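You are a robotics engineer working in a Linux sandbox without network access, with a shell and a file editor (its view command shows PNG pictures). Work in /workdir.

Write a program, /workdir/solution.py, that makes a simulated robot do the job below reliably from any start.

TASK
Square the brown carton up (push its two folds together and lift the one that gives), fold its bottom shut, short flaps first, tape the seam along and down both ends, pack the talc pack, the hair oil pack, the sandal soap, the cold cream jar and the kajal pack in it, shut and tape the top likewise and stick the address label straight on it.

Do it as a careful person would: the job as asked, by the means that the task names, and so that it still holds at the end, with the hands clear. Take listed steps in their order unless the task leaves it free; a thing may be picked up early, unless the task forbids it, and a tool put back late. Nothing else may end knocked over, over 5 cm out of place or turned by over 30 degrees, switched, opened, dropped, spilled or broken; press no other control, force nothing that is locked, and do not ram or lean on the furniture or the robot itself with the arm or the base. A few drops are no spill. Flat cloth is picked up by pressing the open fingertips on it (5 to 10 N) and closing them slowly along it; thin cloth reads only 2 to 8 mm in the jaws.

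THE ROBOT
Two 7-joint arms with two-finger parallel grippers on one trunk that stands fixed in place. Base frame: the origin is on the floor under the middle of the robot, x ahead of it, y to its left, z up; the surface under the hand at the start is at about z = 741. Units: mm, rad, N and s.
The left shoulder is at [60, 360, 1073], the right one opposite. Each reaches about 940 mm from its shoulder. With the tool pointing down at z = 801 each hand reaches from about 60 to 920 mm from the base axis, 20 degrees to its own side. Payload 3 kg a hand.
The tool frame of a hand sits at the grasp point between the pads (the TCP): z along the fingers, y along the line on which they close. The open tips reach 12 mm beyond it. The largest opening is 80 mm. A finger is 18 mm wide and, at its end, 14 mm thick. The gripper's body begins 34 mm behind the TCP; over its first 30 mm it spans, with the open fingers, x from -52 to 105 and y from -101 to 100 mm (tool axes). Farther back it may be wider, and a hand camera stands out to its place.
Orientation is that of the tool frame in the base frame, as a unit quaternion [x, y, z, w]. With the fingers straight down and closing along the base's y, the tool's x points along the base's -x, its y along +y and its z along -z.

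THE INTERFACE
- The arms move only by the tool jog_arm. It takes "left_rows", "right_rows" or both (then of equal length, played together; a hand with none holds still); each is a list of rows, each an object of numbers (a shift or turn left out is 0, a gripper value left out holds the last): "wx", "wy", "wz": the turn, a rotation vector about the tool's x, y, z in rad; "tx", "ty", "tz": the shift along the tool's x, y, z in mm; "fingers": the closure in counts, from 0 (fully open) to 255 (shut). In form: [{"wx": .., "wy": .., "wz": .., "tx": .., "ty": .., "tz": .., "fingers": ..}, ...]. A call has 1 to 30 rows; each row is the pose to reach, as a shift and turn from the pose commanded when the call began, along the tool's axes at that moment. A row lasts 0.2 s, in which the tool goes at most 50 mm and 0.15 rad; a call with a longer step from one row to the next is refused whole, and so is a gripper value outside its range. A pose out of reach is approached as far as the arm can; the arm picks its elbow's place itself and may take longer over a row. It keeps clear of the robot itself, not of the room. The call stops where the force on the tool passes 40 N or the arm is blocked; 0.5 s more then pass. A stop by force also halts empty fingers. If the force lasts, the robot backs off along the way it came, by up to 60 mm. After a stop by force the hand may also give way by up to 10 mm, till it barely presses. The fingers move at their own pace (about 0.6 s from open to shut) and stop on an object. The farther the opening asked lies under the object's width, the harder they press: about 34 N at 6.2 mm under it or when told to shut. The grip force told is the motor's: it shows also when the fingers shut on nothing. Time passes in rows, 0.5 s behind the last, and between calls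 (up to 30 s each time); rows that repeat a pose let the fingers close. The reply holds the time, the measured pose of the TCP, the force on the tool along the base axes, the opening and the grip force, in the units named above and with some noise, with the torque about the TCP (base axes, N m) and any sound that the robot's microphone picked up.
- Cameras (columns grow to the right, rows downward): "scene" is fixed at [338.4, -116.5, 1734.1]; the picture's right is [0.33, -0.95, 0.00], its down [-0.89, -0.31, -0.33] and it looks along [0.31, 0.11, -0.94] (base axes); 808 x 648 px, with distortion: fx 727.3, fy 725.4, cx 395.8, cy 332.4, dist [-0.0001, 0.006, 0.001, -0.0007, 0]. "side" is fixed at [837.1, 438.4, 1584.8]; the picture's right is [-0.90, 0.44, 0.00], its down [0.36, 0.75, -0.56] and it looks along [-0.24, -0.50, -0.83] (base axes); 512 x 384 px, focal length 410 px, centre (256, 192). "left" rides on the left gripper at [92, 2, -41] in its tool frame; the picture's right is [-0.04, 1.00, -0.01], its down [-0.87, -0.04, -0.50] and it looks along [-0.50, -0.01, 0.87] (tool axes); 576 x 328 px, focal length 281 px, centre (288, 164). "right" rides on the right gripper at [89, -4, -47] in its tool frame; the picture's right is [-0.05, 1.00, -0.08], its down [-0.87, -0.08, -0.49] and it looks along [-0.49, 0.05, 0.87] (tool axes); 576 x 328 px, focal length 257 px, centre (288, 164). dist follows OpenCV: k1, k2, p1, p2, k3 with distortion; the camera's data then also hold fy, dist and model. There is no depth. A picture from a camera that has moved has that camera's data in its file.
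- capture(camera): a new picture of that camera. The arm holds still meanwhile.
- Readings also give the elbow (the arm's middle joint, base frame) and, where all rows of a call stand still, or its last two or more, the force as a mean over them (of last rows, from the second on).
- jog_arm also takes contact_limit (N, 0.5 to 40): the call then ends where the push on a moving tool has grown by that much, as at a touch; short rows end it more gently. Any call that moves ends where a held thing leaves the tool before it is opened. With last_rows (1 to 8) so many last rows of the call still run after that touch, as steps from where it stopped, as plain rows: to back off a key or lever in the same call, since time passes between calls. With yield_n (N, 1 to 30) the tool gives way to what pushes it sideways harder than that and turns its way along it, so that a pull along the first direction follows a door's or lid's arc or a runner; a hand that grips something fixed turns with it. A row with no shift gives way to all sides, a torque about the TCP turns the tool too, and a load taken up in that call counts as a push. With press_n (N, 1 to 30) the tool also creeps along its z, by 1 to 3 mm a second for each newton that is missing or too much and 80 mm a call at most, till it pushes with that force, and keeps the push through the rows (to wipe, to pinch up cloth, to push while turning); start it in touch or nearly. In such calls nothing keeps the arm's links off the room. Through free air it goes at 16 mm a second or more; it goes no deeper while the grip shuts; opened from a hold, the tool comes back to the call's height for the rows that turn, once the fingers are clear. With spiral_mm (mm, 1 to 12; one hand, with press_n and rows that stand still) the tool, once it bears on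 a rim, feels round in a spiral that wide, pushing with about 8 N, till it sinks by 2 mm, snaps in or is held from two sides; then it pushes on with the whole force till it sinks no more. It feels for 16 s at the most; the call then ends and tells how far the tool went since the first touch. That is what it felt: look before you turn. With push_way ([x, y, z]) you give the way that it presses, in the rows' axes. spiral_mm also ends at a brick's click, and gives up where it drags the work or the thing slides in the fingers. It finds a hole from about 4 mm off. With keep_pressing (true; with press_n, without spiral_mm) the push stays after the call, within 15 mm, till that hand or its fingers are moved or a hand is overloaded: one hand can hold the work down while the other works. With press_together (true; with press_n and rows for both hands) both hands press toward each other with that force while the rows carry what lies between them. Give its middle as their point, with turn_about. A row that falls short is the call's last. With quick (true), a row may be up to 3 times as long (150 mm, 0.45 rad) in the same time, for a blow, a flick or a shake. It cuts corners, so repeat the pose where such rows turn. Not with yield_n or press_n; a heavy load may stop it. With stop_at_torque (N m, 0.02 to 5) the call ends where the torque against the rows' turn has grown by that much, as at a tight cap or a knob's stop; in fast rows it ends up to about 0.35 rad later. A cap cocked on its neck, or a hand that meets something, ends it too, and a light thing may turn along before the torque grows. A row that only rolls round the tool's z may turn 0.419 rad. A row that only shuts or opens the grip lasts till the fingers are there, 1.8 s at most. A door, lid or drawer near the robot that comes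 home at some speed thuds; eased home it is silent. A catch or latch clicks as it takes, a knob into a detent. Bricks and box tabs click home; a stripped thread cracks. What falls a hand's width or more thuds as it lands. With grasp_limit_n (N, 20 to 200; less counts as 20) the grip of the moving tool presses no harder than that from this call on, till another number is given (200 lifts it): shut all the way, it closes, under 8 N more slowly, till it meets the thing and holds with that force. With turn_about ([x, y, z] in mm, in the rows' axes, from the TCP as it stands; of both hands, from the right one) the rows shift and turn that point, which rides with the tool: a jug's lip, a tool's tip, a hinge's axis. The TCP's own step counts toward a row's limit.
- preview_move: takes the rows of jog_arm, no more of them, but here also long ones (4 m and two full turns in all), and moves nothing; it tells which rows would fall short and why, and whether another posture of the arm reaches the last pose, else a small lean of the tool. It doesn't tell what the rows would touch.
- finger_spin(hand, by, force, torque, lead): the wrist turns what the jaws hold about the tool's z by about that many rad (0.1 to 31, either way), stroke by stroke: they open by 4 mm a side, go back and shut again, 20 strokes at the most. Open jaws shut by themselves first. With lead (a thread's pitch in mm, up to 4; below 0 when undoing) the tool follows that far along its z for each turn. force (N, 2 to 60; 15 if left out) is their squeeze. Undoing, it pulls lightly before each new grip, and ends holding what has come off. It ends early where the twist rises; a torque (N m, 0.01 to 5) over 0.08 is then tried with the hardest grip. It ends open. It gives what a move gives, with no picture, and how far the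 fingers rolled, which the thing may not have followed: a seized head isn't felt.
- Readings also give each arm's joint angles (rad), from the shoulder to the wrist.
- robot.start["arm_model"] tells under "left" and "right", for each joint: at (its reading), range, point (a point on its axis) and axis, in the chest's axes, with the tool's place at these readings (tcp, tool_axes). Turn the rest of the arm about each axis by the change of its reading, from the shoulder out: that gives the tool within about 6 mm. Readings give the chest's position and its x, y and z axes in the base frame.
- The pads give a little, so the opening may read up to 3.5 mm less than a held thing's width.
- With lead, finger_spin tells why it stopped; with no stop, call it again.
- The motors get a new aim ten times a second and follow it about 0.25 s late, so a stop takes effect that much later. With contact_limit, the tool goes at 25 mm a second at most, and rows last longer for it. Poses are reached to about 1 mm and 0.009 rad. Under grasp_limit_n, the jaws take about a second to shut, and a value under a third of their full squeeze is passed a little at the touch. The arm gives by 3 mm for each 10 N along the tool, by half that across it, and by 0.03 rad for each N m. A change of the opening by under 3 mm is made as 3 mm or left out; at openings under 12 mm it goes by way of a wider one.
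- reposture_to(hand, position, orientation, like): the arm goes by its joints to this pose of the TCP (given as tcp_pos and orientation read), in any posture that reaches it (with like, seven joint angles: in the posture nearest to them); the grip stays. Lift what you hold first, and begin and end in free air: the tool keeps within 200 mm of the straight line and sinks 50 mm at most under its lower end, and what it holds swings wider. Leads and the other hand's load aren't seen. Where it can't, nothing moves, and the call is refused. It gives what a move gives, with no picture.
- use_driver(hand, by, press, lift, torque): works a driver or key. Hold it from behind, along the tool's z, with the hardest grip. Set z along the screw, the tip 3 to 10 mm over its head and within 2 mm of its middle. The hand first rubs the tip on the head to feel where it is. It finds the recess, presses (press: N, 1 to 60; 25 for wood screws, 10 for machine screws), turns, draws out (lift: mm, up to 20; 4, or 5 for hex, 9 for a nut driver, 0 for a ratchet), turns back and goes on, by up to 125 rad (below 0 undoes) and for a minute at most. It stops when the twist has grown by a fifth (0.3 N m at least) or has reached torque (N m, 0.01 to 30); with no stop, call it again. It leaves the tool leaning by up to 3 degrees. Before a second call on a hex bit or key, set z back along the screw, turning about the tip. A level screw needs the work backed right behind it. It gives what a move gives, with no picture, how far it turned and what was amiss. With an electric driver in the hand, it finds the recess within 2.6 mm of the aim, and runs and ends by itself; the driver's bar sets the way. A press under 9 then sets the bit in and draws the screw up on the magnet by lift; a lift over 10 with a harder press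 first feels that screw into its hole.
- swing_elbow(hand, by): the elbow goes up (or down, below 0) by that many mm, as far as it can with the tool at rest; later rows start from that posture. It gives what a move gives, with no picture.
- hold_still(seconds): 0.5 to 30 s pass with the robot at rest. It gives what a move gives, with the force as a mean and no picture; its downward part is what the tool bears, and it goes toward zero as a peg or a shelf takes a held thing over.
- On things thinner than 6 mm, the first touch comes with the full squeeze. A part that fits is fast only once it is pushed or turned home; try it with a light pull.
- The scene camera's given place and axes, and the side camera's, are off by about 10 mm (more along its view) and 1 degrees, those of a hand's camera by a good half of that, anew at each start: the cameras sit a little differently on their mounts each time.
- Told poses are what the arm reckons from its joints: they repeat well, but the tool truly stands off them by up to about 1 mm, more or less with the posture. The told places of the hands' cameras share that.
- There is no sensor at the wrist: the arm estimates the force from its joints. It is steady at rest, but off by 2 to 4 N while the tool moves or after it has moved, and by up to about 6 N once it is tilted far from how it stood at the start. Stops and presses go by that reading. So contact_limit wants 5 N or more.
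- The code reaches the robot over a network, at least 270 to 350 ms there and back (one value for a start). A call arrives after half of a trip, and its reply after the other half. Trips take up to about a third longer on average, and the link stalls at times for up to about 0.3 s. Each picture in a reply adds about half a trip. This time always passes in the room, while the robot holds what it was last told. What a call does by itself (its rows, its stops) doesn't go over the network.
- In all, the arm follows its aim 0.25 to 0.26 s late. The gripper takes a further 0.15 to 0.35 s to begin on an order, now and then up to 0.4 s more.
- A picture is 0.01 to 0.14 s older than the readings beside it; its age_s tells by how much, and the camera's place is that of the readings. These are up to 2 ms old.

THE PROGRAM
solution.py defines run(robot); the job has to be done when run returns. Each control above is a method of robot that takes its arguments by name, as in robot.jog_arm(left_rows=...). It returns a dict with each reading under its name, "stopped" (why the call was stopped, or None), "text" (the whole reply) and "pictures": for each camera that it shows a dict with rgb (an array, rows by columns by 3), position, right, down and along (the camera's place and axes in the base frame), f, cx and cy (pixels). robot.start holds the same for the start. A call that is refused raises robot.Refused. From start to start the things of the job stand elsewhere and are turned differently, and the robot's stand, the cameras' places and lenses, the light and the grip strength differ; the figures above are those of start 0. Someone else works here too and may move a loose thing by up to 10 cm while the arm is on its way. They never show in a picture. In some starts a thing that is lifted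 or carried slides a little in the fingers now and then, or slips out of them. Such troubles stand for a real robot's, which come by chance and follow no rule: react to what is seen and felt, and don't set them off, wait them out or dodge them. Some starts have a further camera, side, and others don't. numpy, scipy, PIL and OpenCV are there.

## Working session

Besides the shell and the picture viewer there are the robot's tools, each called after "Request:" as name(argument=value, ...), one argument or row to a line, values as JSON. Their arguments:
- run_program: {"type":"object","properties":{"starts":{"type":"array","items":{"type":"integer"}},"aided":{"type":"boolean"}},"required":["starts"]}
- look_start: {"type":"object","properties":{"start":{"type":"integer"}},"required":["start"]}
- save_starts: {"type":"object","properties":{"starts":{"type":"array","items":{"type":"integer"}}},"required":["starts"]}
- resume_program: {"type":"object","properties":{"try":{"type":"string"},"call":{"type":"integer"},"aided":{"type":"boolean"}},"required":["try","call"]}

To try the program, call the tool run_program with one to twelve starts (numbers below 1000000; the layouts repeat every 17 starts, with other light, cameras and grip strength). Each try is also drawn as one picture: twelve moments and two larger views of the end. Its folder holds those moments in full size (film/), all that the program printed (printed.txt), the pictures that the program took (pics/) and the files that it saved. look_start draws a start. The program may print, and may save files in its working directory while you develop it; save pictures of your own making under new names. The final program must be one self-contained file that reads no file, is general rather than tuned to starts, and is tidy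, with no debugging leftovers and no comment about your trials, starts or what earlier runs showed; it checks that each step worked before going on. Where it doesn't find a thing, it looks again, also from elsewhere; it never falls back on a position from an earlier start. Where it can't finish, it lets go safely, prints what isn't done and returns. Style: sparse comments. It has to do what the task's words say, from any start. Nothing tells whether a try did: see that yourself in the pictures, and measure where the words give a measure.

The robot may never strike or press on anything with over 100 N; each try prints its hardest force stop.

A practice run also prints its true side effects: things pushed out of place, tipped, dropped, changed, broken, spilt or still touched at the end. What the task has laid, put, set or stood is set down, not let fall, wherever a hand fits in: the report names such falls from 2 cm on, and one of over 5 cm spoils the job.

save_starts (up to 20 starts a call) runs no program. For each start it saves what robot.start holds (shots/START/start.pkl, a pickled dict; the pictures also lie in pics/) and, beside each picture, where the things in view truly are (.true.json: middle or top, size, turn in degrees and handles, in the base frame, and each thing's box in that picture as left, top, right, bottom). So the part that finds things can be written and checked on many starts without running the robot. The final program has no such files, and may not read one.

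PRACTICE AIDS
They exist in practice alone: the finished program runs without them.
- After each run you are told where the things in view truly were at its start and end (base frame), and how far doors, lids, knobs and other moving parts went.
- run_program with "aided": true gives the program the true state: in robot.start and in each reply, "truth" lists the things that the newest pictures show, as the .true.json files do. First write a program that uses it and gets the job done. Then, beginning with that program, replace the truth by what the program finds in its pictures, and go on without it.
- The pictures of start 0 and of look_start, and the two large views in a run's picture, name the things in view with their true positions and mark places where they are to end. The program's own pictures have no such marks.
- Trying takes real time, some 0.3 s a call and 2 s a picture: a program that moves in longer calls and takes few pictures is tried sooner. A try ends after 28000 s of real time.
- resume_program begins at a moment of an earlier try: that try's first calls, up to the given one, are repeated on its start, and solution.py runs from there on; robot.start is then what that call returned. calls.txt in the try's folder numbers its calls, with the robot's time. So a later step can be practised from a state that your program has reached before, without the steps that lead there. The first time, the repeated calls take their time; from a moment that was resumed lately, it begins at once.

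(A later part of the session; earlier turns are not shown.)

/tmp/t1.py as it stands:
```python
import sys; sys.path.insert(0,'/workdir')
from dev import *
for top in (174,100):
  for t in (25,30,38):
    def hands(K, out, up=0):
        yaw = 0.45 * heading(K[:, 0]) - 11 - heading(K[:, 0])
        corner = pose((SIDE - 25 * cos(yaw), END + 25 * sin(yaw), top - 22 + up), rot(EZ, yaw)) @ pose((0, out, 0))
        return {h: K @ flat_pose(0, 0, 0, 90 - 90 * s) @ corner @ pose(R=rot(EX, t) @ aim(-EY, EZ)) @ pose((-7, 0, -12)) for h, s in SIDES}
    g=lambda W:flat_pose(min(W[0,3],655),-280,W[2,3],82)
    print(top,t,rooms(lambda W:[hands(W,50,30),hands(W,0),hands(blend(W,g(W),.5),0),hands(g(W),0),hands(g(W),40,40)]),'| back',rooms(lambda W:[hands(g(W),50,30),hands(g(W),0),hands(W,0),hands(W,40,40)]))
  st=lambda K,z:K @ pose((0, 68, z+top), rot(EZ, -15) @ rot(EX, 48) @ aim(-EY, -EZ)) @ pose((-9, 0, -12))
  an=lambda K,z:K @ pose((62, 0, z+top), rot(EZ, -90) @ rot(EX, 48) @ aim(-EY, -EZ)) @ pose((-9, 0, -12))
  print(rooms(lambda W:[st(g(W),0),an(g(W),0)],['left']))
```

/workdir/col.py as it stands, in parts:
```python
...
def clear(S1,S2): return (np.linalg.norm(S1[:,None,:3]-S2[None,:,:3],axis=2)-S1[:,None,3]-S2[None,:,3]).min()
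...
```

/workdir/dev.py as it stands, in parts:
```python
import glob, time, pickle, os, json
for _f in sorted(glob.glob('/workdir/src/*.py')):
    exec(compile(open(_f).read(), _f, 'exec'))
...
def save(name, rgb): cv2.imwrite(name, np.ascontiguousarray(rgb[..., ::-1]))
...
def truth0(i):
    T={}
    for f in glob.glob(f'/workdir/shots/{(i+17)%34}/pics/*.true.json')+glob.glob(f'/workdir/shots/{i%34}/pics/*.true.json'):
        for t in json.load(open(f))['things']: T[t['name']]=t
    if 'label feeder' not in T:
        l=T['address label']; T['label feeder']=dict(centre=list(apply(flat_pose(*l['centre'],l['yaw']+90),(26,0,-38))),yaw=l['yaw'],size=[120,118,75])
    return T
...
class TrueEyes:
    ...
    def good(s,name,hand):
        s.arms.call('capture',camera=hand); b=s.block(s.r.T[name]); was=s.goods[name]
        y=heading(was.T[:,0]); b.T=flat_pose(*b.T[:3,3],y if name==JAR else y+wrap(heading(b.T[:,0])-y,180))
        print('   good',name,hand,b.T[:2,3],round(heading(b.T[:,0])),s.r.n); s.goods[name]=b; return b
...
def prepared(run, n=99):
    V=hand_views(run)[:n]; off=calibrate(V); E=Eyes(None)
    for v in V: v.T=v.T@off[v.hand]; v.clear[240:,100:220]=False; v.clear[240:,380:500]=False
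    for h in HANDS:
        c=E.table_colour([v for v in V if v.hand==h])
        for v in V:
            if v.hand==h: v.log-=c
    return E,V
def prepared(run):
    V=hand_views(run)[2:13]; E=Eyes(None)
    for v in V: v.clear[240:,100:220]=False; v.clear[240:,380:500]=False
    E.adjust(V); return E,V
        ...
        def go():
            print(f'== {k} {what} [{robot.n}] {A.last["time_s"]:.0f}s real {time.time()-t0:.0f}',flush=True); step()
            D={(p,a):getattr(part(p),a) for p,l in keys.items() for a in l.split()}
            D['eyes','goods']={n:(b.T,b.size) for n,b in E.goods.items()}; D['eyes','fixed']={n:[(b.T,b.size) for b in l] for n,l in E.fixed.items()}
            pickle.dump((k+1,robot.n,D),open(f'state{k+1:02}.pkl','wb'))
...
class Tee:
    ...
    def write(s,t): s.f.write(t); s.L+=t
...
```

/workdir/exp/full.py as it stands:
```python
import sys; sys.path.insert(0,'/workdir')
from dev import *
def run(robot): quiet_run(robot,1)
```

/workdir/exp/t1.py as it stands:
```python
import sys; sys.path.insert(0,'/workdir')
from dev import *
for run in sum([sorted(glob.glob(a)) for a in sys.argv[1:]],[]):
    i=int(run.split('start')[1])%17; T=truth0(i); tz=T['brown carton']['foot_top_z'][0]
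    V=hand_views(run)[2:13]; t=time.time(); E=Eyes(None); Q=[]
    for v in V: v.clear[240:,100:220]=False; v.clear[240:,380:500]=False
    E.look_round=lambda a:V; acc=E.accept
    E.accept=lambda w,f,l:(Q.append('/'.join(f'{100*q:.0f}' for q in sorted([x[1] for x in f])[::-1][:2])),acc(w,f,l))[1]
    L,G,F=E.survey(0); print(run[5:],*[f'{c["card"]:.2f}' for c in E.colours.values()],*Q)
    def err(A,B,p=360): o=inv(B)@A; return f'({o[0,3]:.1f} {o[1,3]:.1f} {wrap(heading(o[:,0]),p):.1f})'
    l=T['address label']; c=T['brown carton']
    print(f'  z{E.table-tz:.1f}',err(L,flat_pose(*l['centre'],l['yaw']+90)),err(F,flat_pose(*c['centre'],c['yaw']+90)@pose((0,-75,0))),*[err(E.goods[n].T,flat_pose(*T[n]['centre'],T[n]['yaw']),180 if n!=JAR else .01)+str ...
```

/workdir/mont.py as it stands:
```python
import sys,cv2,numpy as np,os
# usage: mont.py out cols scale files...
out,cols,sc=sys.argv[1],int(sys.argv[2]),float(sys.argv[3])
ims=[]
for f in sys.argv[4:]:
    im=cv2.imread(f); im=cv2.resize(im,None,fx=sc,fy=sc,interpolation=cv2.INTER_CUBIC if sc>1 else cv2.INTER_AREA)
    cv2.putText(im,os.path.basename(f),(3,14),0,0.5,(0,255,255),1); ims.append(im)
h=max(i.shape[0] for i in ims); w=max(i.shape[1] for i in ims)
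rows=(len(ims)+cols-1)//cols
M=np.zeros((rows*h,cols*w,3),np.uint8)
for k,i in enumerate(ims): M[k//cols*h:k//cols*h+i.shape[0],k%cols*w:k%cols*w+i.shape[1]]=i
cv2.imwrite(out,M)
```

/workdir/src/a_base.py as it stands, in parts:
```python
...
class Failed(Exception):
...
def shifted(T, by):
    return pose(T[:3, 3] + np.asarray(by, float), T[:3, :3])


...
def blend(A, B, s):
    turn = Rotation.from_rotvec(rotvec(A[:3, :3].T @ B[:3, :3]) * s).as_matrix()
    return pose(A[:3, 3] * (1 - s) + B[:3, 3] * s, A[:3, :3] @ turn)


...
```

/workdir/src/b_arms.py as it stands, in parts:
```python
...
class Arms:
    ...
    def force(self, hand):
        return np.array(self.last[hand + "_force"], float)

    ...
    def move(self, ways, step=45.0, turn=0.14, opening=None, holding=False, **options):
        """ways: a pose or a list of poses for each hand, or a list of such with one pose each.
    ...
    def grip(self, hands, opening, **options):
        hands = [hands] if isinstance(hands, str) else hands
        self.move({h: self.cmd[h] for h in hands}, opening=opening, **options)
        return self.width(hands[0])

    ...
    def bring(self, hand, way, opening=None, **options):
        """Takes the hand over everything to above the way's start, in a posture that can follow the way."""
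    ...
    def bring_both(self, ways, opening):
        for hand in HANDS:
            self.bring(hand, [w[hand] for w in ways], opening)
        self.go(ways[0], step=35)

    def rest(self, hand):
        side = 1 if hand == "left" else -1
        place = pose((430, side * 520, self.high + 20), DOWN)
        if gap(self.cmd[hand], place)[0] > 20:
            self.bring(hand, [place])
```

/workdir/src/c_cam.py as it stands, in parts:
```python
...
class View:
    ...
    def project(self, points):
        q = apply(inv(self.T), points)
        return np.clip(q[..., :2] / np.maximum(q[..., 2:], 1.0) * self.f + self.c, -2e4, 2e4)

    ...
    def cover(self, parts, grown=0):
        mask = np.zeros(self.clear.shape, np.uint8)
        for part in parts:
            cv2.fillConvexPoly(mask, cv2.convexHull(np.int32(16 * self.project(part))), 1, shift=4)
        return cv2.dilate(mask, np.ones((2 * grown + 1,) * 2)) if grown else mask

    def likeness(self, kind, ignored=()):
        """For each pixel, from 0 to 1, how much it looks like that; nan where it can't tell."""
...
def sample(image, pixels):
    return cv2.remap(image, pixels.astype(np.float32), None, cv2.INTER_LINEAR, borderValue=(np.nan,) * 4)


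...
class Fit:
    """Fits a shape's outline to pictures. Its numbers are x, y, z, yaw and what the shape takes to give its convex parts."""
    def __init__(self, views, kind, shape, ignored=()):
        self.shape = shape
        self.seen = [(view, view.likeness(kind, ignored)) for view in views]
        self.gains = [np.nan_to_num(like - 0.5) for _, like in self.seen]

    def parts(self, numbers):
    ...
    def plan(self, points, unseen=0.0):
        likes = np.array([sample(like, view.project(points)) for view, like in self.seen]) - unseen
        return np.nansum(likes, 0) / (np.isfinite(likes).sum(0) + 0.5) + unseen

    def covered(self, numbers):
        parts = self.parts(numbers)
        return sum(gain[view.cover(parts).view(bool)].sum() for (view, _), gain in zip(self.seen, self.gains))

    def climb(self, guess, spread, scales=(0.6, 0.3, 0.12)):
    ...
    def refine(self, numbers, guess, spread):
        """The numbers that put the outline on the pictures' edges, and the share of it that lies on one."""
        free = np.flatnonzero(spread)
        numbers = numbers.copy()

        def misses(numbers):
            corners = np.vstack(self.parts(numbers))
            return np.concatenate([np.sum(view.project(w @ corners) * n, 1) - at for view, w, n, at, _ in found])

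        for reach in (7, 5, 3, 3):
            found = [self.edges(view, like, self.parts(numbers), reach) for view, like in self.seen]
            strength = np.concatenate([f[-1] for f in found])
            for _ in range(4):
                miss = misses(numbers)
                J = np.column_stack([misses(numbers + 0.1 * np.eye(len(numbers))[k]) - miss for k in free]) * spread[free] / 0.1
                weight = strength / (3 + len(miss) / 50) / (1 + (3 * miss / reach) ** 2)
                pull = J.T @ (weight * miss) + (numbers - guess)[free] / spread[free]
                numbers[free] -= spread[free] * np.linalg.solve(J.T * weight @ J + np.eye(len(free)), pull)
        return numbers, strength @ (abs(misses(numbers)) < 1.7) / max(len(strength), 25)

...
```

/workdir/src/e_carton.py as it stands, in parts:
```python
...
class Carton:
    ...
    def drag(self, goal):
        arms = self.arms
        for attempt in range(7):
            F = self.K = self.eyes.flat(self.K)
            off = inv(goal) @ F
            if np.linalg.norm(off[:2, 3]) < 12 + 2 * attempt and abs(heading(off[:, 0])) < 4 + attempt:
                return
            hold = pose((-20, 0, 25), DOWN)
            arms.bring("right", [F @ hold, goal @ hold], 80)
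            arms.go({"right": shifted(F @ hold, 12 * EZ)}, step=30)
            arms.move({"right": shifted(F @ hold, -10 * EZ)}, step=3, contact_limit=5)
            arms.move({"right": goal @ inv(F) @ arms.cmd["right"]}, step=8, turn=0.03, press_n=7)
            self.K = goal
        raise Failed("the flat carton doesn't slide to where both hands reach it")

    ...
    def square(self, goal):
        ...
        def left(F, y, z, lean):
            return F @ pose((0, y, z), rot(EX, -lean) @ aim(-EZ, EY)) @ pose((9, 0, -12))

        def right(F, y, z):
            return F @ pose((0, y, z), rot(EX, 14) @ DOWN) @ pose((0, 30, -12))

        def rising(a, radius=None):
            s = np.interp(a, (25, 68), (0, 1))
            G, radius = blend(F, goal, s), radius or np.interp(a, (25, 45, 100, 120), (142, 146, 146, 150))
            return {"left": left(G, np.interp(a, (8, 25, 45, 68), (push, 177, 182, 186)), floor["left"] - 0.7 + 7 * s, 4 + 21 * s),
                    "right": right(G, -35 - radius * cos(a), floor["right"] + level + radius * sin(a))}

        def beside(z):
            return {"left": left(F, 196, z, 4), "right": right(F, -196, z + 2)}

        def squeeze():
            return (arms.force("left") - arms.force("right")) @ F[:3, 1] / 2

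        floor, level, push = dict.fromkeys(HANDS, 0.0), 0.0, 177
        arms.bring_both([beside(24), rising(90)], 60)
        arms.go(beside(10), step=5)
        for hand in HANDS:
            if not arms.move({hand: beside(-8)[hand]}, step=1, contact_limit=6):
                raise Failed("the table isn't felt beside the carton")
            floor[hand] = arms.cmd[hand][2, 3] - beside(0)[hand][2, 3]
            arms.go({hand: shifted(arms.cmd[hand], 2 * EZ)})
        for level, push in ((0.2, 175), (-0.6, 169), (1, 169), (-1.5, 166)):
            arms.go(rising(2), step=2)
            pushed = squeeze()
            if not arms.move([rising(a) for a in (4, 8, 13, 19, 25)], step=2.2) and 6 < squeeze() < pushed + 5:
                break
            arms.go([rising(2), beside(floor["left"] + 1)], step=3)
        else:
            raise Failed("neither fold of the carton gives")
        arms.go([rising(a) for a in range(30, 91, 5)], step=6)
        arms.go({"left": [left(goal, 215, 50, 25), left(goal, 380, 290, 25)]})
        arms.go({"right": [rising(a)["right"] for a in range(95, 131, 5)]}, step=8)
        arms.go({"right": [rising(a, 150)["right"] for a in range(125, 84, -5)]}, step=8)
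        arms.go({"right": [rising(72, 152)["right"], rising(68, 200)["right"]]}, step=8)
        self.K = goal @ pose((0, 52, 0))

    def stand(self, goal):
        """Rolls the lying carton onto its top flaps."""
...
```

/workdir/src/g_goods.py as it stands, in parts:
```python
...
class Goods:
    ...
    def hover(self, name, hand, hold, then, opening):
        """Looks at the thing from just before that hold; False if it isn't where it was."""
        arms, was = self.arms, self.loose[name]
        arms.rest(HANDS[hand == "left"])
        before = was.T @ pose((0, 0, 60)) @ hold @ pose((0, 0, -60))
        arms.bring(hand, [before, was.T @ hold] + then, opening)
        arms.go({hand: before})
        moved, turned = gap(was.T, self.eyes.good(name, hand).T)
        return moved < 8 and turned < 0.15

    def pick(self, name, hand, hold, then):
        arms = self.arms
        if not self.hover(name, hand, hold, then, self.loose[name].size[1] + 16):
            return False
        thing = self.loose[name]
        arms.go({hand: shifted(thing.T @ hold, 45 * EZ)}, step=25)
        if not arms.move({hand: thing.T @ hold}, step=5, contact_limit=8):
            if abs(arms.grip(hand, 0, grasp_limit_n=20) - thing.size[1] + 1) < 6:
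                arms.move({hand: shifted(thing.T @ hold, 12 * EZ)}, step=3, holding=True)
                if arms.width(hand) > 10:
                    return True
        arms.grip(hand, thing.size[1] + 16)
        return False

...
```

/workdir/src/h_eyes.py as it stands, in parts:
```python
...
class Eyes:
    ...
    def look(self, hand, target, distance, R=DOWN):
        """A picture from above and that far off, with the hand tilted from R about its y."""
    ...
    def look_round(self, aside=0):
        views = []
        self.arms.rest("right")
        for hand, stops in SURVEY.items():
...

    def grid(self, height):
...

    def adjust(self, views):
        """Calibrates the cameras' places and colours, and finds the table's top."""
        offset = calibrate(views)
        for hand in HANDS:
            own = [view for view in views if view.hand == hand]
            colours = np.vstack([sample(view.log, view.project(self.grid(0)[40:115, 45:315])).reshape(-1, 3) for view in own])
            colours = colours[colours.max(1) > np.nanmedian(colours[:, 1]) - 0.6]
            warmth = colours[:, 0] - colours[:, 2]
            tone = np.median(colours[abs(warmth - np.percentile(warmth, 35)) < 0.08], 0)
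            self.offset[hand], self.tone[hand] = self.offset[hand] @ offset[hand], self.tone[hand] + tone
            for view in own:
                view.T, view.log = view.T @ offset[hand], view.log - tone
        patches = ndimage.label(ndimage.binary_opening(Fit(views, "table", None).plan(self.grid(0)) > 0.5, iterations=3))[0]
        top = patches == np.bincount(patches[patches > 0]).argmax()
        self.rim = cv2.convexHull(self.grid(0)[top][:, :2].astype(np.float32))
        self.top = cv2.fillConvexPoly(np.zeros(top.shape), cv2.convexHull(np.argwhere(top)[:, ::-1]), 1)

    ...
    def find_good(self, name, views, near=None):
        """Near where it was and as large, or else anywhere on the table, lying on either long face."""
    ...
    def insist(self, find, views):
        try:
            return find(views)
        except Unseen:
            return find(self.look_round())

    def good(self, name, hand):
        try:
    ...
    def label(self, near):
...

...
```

```bash
cd /workdir
python - <<'E'
import re
s=open('src/e_carton.py').read()
a=s.index('        def rising(a, radius=None):'); b=s.index('        arms.go({"left": [left(goal, 215')
s=s[:a]+'''        def rising(a, radius=None):
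            s = np.interp(a, (25, 68), (0, 1))
            G, radius = blend(F, goal, s), radius or np.interp(a, (25, 45, 100, 120), (142, 146, 146, 150))
            return {"left": left(G, np.interp(a, (25, 45, 68), (177, 182, 186)), floor["left"] - 0.7 + 5 * s, 11 + 14 * s),
                    "right": right(G, -35 - radius * cos(a), floor["right"] + level + radius * sin(a))}

        def beside(z):
            return {"left": left(F, 196, z, 11), "right": right(F, -196, z + 2)}

        def squeeze():
            return (arms.force("left") - arms.force("right")) @ F[:3, 1] / 2

        floor, level = dict.fromkeys(HANDS, 0.0), 3.0
        arms.bring_both([beside(24), rising(90)], 60)
        arms.grip("left", 48)
        arms.go(beside(11), step=5)
        for hand in HANDS:
            if not arms.move({hand: beside(-8)[hand]}, step=1, contact_limit=6):
                raise Failed("the table isn't felt beside the carton")
            floor[hand] = arms.cmd[hand][2, 3] - beside(0)[hand][2, 3]
            arms.go({hand: shifted(arms.cmd[hand], 2 * EZ)})
        # The right finger has to bear on the upper layer alone: lower, the carton lifts as a plate; higher, it slips.
        for _ in range(4):
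            arms.go([{h: shifted(T, 17 * s * F[:3, 1]) for (h, s), T in zip(SIDES, rising(2).values())}, rising(2)], step=2.5)
            if squeeze() < 7:
                level -= 1.3
            elif arms.move([rising(a) for a in (4, 8, 13, 19, 25, 30, 35, 40)], step=3, contact_limit=12):
                level += 1.1
                arms.go(rising(2), step=5)
            else:
                break
            arms.go(beside(floor["left"] + 12), step=4)
        else:
            raise Failed("neither fold of the carton gives")
        arms.go([rising(a) for a in range(45, 91, 5)], step=6)
'''+s[b:]
s=s.replace('''            arms.move({"right": goal @ inv(F) @ arms.cmd["right"]}, step=8, turn=0.03, press_n=7)
''','''            arms.move({"right": [arms.cmd["right"]] * 7 + [goal @ inv(F) @ arms.cmd["right"]]}, step=8, turn=0.03, press_n=10)
''')
open('src/e_carton.py','w').write(s)
E
git diff --stat 2>/dev/null | tail -1; python mont.py v/a.png 4 0.7 $(ls runs/077_start39/pics/*.png | grep -v 000_); python mont.py v/b.png 4 0.7 $(ls runs/077_start34/pics/*.png | grep -v 000_)
```

```text
(no output)
```

View /workdir/v/a.png

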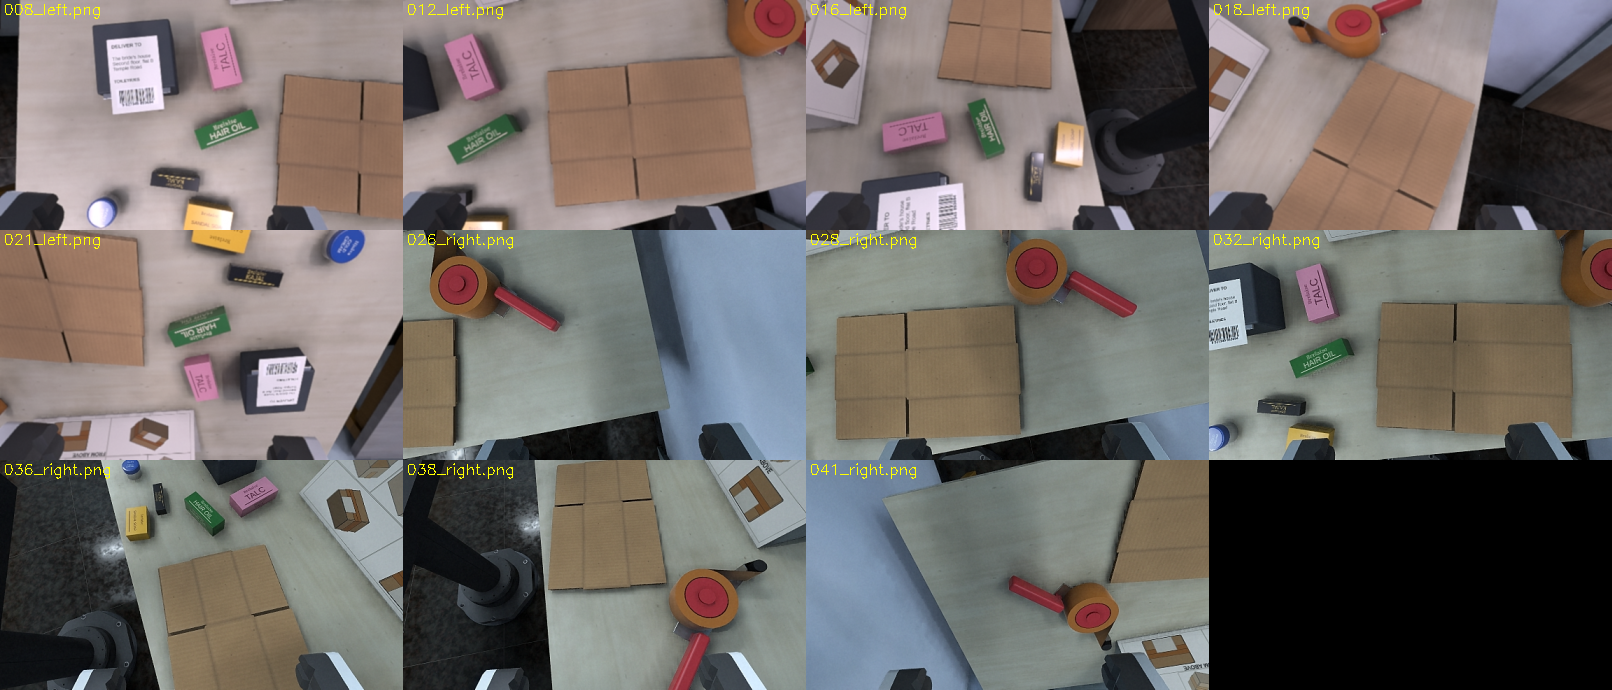

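View /workdir/v/b.png

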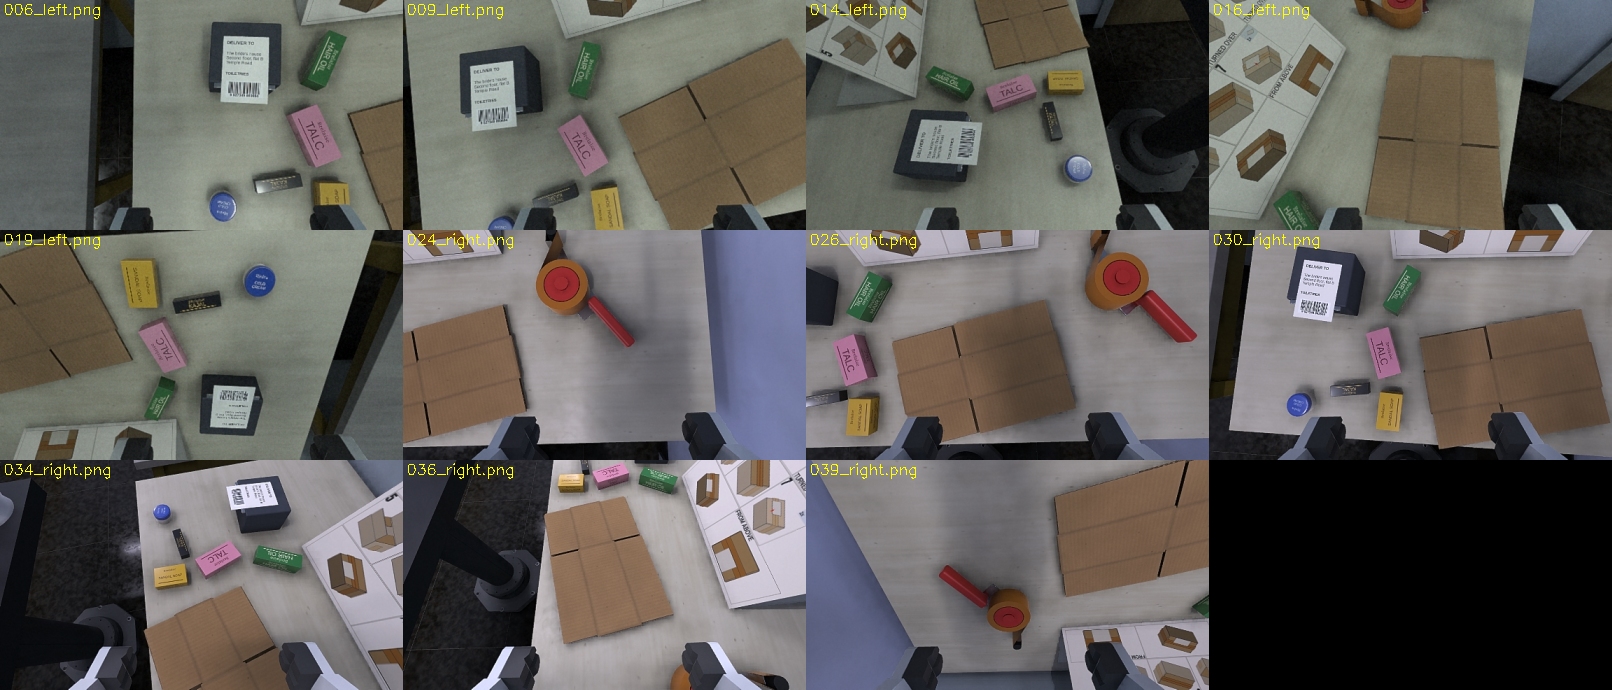

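```bash
cd /workdir; cat > exp/plans.py <<'E'
import sys; sys.path.insert(0,'/workdir')
from dev import *
rows=[]
for run in sum([sorted(glob.glob(a)) for a in sys.argv[1:]],[]):
    E,V=prepared(run); g=E.grid(0)
    L=np.array([sample(np.where(v.clear[...,None],v.log,np.nan).astype(np.float32),v.project(g)) for v in V]); rgb=np.nan_to_num(np.exp(np.nanmedian(L,0))*150).clip(0,255)
    ims=[rgb]+[np.dstack([p*255]*3) for p in (Fit(V,'table',None).plan(g)*(.6+.4*E.top),Fit(V,KAJAL,None).plan(E.grid(14))*(.5+.5*E.top))]
    rows.append(np.hstack([i[::-1,::-1] for i in ims]))
save('v/a.png',cv2.resize(np.vstack(rows).astype(np.uint8),None,fx=1.4,fy=1.4))
E
python exp/plans.py 'runs/077_*' 2>&1 | tail -3
```

```text
/workdir/exp/plans.py:6: RuntimeWarning: All-NaN slice encountered
  L=np.array([sample(np.where(v.clear[...,None],v.log,np.nan).astype(np.float32),v.project(g)) for v in V]); rgb=np.nan_to_num(np.exp(np.nanmedian(L,0))*150).clip(0,255)
```

View /workdir/v/a.png

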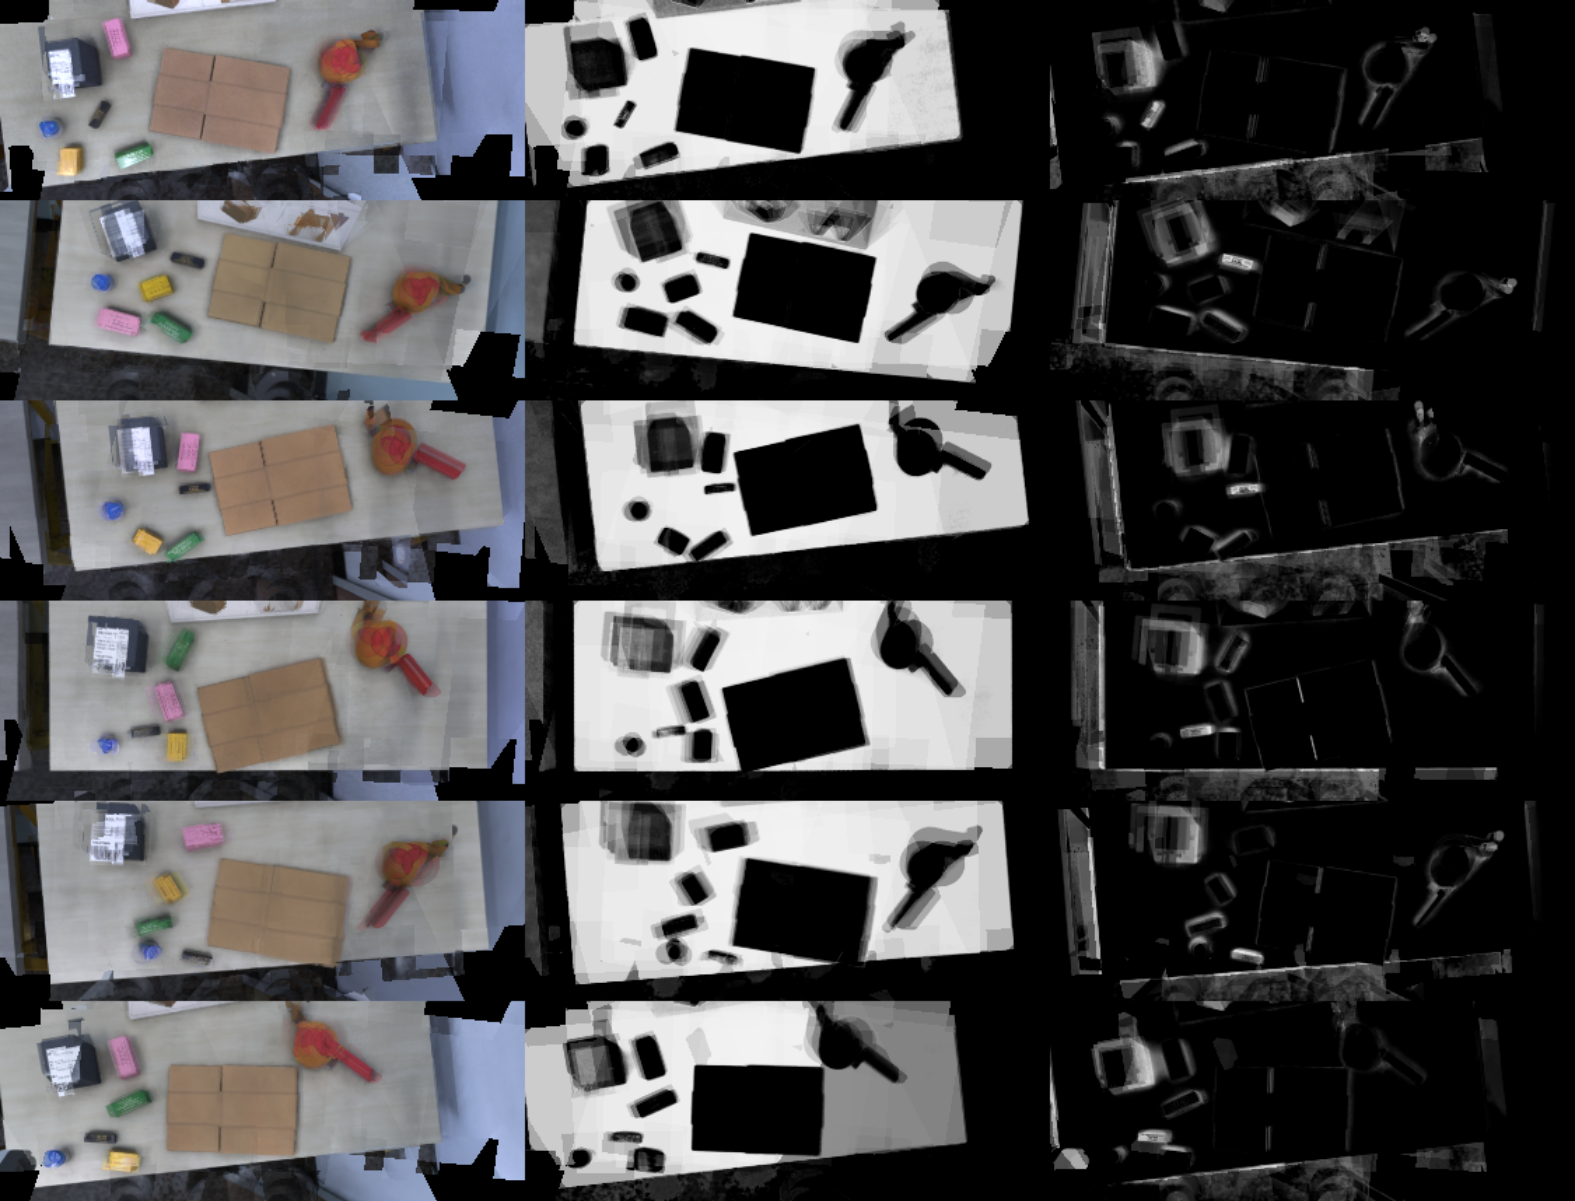

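```bash
cd /workdir; cat > exp/likes.py <<'E'
import sys; sys.path.insert(0,'/workdir')
from dev import *
rows=[]
for a in sys.argv[1:]:
    run,k=a.split(':'); name=GOODS[int(k)]; E,V=prepared(run); t=truth0(int(run.split('start')[1])%17)[name]; r=[]
    for v in V:
        p=v.project(np.array(t['centre'],float))
        if 0<p[0]<576 and 0<p[1]<328:
            like=v.likeness(name); L=np.dstack([np.nan_to_num(like*255,nan=c) for c in (0,0,120)]).astype(np.uint8)
            r.append(np.vstack([cv2.getRectSubPix(i,(100,80),tuple(map(float,p))) for i in (v.rgb,L)]))
    rows.append(np.hstack((r+[r[0]*0]*8)[:8]))
save('v/a.png',cv2.resize(np.vstack(rows),None,fx=2,fy=2,interpolation=cv2.INTER_CUBIC))
E
python exp/likes.py runs/077_start34:4 runs/077_start37:4 runs/077_start39:2 runs/077_start39:3
```

```text
(no output)
```

View /workdir/v/a.png

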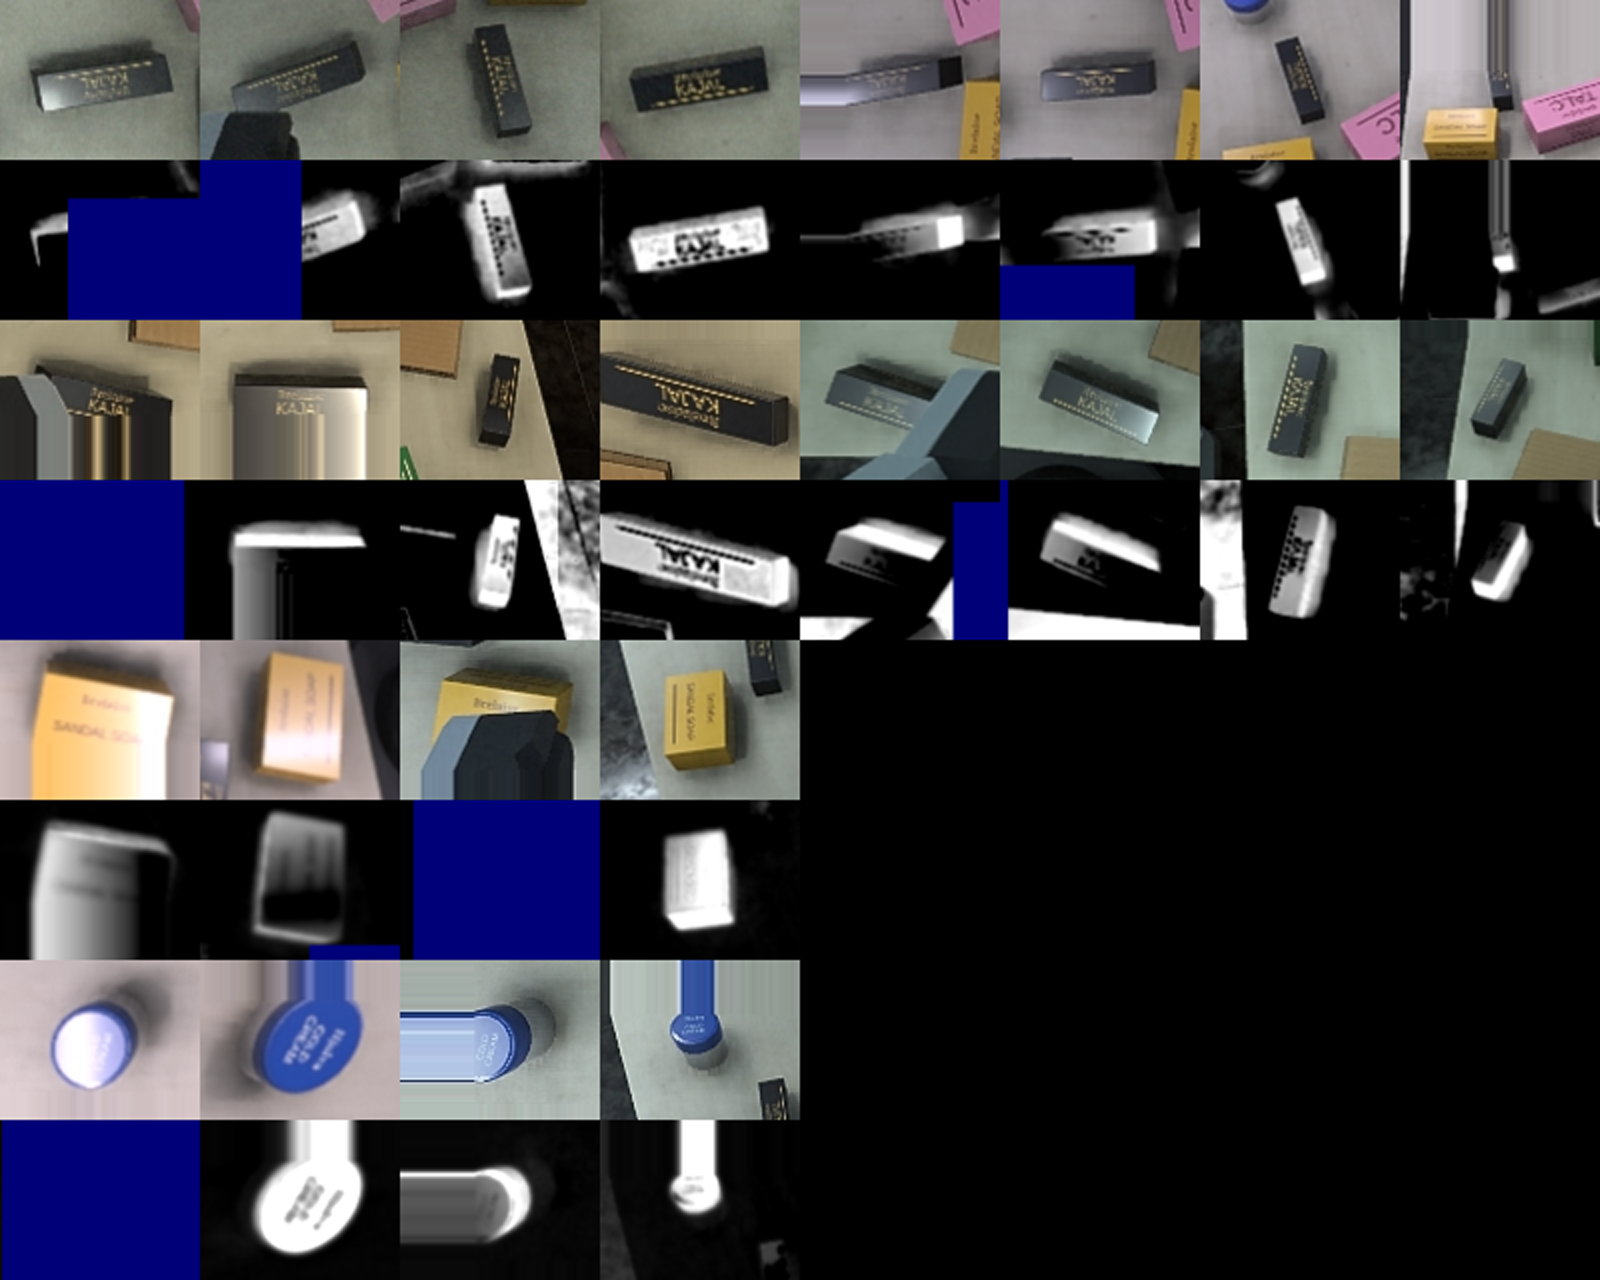

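```bash
cd /workdir; cat > ed.py <<'E'
def sub(f,*pairs):
    f='/workdir/'+(f if '/' in f or f=='dev.py' else 'src/'+f); s=open(f).read()
    for a,b in zip(pairs[::2],pairs[1::2]):
        assert s.count(a)==1,(s.count(a),a)
        s=s.replace(a,b)
    open(f,'w').write(s)
def between(f,a,b,new):
    f='/workdir/src/'+f; s=open(f).read(); assert s.count(a)==1,(s.count(a),a)
    i=s.index(a); j=s.index(b,i) if b else len(s); open(f,'w').write(s[:i]+new+s[j:])
E
python - <<'E'
from ed import *
sub('c_cam.py','''        self.gains = [np.nan_to_num(like - 0.5) for _, like in self.seen]
''','''        self.gains = [np.nan_to_num(like - (0.4 if kind in GOODS else 0.5)) for _, like in self.seen]
''','''    def covered(self, numbers):
        parts = self.parts(numbers)
        return sum(gain[view.cover(parts).view(bool)].sum() for (view, _), gain in zip(self.seen, self.gains))
''','''    def matches(self, numbers):
        parts = self.parts(numbers)
        return np.array([gain[view.cover(parts).view(bool)].sum() for (view, _), gain in zip(self.seen, self.gains)])

    def covered(self, numbers):
        """Glare hides a thing's colour from some pictures, so those that speak against it count less."""
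        matches = self.matches(numbers)
        return np.maximum(matches, 0.2 * matches).sum()
''','''        numbers = numbers.copy()

        def misses''','''        numbers, matches = numbers.copy(), self.matches(numbers)
        seen = [pair for pair, match in zip(self.seen, matches) if match > 0 or 2 * np.sum(matches > 0) < np.sum(matches != 0)]

        def misses''','''reach) for view, like in self.seen]
            strength''','''reach) for view, like in seen or self.seen]
            strength''')
sub('h_eyes.py','''        patches = ndimage.label(ndimage.binary_opening(Fit(views, "table", None).plan(self.grid(0)) > 0.5, iterations=3))[0]
        top = patches == np.bincount(patches[patches > 0]).argmax()
''','''        patches = ndimage.label(ndimage.binary_opening(Fit(views, "table", None).plan(self.grid(0)) > 0.5, iterations=3))[0]
        top = np.isin(patches, patches[45:115, 75:310]) & (patches > 0)
''','''        except Unseen:
            return self.find_good(name, self.look_round())
''','''        except Unseen:
            views = [self.look(hand, self.goods[name].T[:3, 3], 150, rot(EZ, yaw) @ DOWN) for yaw in (-35, 35)]
            return self.insist(lambda views: self.find_good(name, views), views)
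''')
between('g_goods.py','        arms.bring(hand, [before, was.T @ hold] + then, opening)','    def pick','''
        def approach():
            arms.bring(hand, [before, was.T @ hold] + then, opening)
            arms.go({hand: before})

        approach()
        moved, turned = gap(was.T, self.eyes.good(name, hand).T)
        if moved > 8 or turned > 0.15:
            return False
        if gap(arms.cmd[hand], before)[0] > 1:
            arms.rest(HANDS[hand == "left"])
            approach()
        return True

''')
E
python exp/t1.py 'runs/077_*' 'runs/073_start10[03]'; cp exp/full.py solution.py
```

```text
077_start104 0.18-0.08j 0.19-0.13j 100/30 83/12 98/43 91/0 88/69 98/0 97/96 85
  z-0.2 (-0.0 0.2 0.0) (0.7 0.6 0.0) (0.7 -0.2 0.0)[0 0 2] (-0.5 1.8 0.1)[0 1 1] (0.1 0.1 -1.1)[ 0 -3  1] (1.2 -0.8 -0.0)[-1 -1 -1] (-0.8 -0.6 0.3)[-1  0  0]
077_start113 0.13-0.19j 0.14-0.21j 96/3 90/8 96/45 96/96 100/49 100/0 97/97 94
  z0.0 (0.6 -0.4 -0.0) (0.6 -0.4 0.1) (-0.4 0.6 -0.2)[0 0 0] (-0.2 -0.4 -0.1)[-1 -2  0] (0.1 0.8 0.0)[-1 -1  0] (-0.1 -0.3 0.0)[ 0  0 -1] (-0.3 0.4 0.1)[-1 -1 -1]
077_start13 0.20-0.14j 0.22-0.22j 98/3 93/11 99/36 81/81 86/49 98/0 90/90 94
  z0.7 (0.5 -0.6 0.3) (0.1 -0.8 -0.2) (0.2 -0.2 0.4)[0 1 1] (-0.5 -0.1 0.6)[-2  0  1] (-0.4 -1.7 -0.2)[-1 -2  1] (1.2 0.2 -0.0)[-2 -2 -1] (0.7 1.1 0.2)[ 0 -1  0]
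077_start34 0.18-0.19j 0.21-0.24j 94/4 94/17 100/42 93/93 98/30 91/0 78/21 95
  z0.9 (0.5 -0.0 -0.1) (0.1 -0.2 0.2) (-0.5 -0.3 -0.3)[ 1 -1  0] (-0.7 -0.3 0.3)[0 0 0] (-0.2 -0.0 -0.3)[-2 -1  0] (0.1 -0.2 -0.0)[-2 -2  0] (0.1 -0.4 -0.3)[0 1 0]
077_start37 0.17-0.22j 0.17-0.19j 96/41 83/9 100/61 87/0 100/43 99/4 63/54 93
  z0.7 (0.1 -0.3 0.2) (0.0 -0.7 -0.0) (0.4 -0.3 -0.5)[1 0 0] (0.2 -0.7 0.7)[-2 -1  1] (0.1 0.3 -0.1)[-1 -1  0] (0.7 0.1 -0.0)[-1 -1  0] (-0.1 0.9 0.5)[-1 -1  0]
077_start39 0.16-0.19j 0.20-0.20j 89/19 73/8 100/47 93/93 82/57 97/0 58/33 83
  z-2.7 (1.8 -0.5 0.3) (1.5 -1.5 0.3) (1.0 -1.6 -0.5)[-1 -1  2] (1.3 1.6 0.4)[-1 -1  0] (0.3 0.3 -0.2)[0 0 1] (0.8 -1.4 0.0)[-2 -2  1] (-0.2 -5.4 3.0)[-2  2  0]
073_start100 0.20-0.32j 0.18-0.26j 94/4 94/26 100/76 97/97 100/36 95/6 79/48 92
  z1.4 (-0.1 -0.5 -0.4) (1.0 0.0 -0.0) (-0.4 0.0 -0.5)[1 0 1] (0.2 -0.5 0.5)[0 0 0] (0.2 -0.4 0.5)[0 0 0] (-0.5 -0.5 -0.0)[-2 -2 -2] (-0.6 -1.3 -0.6)[-2  1  0]
073_start103 0.16-0.19j 0.12-0.19j 84/9 90/8 100/78 98/98 98/52 99/1 97/97 93
  z0.9 (-1.1 0.5 0.0) (0.1 1.4 0.3) (-1.6 -1.3 -0.0)[-1  0 -1] (-0.3 1.7 0.1)[-2 -1  0] (-0.9 0.0 -0.1)[-1 -1  0] (0.7 0.9 0.0)[-2 -2 -1] (-0.3 -0.7 0.5)[-1 -1 -1]
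```

```bash
cd /workdir; python exp/likes.py runs/077_start39:4 runs/073_start100:4
```

```text
(no output)
```

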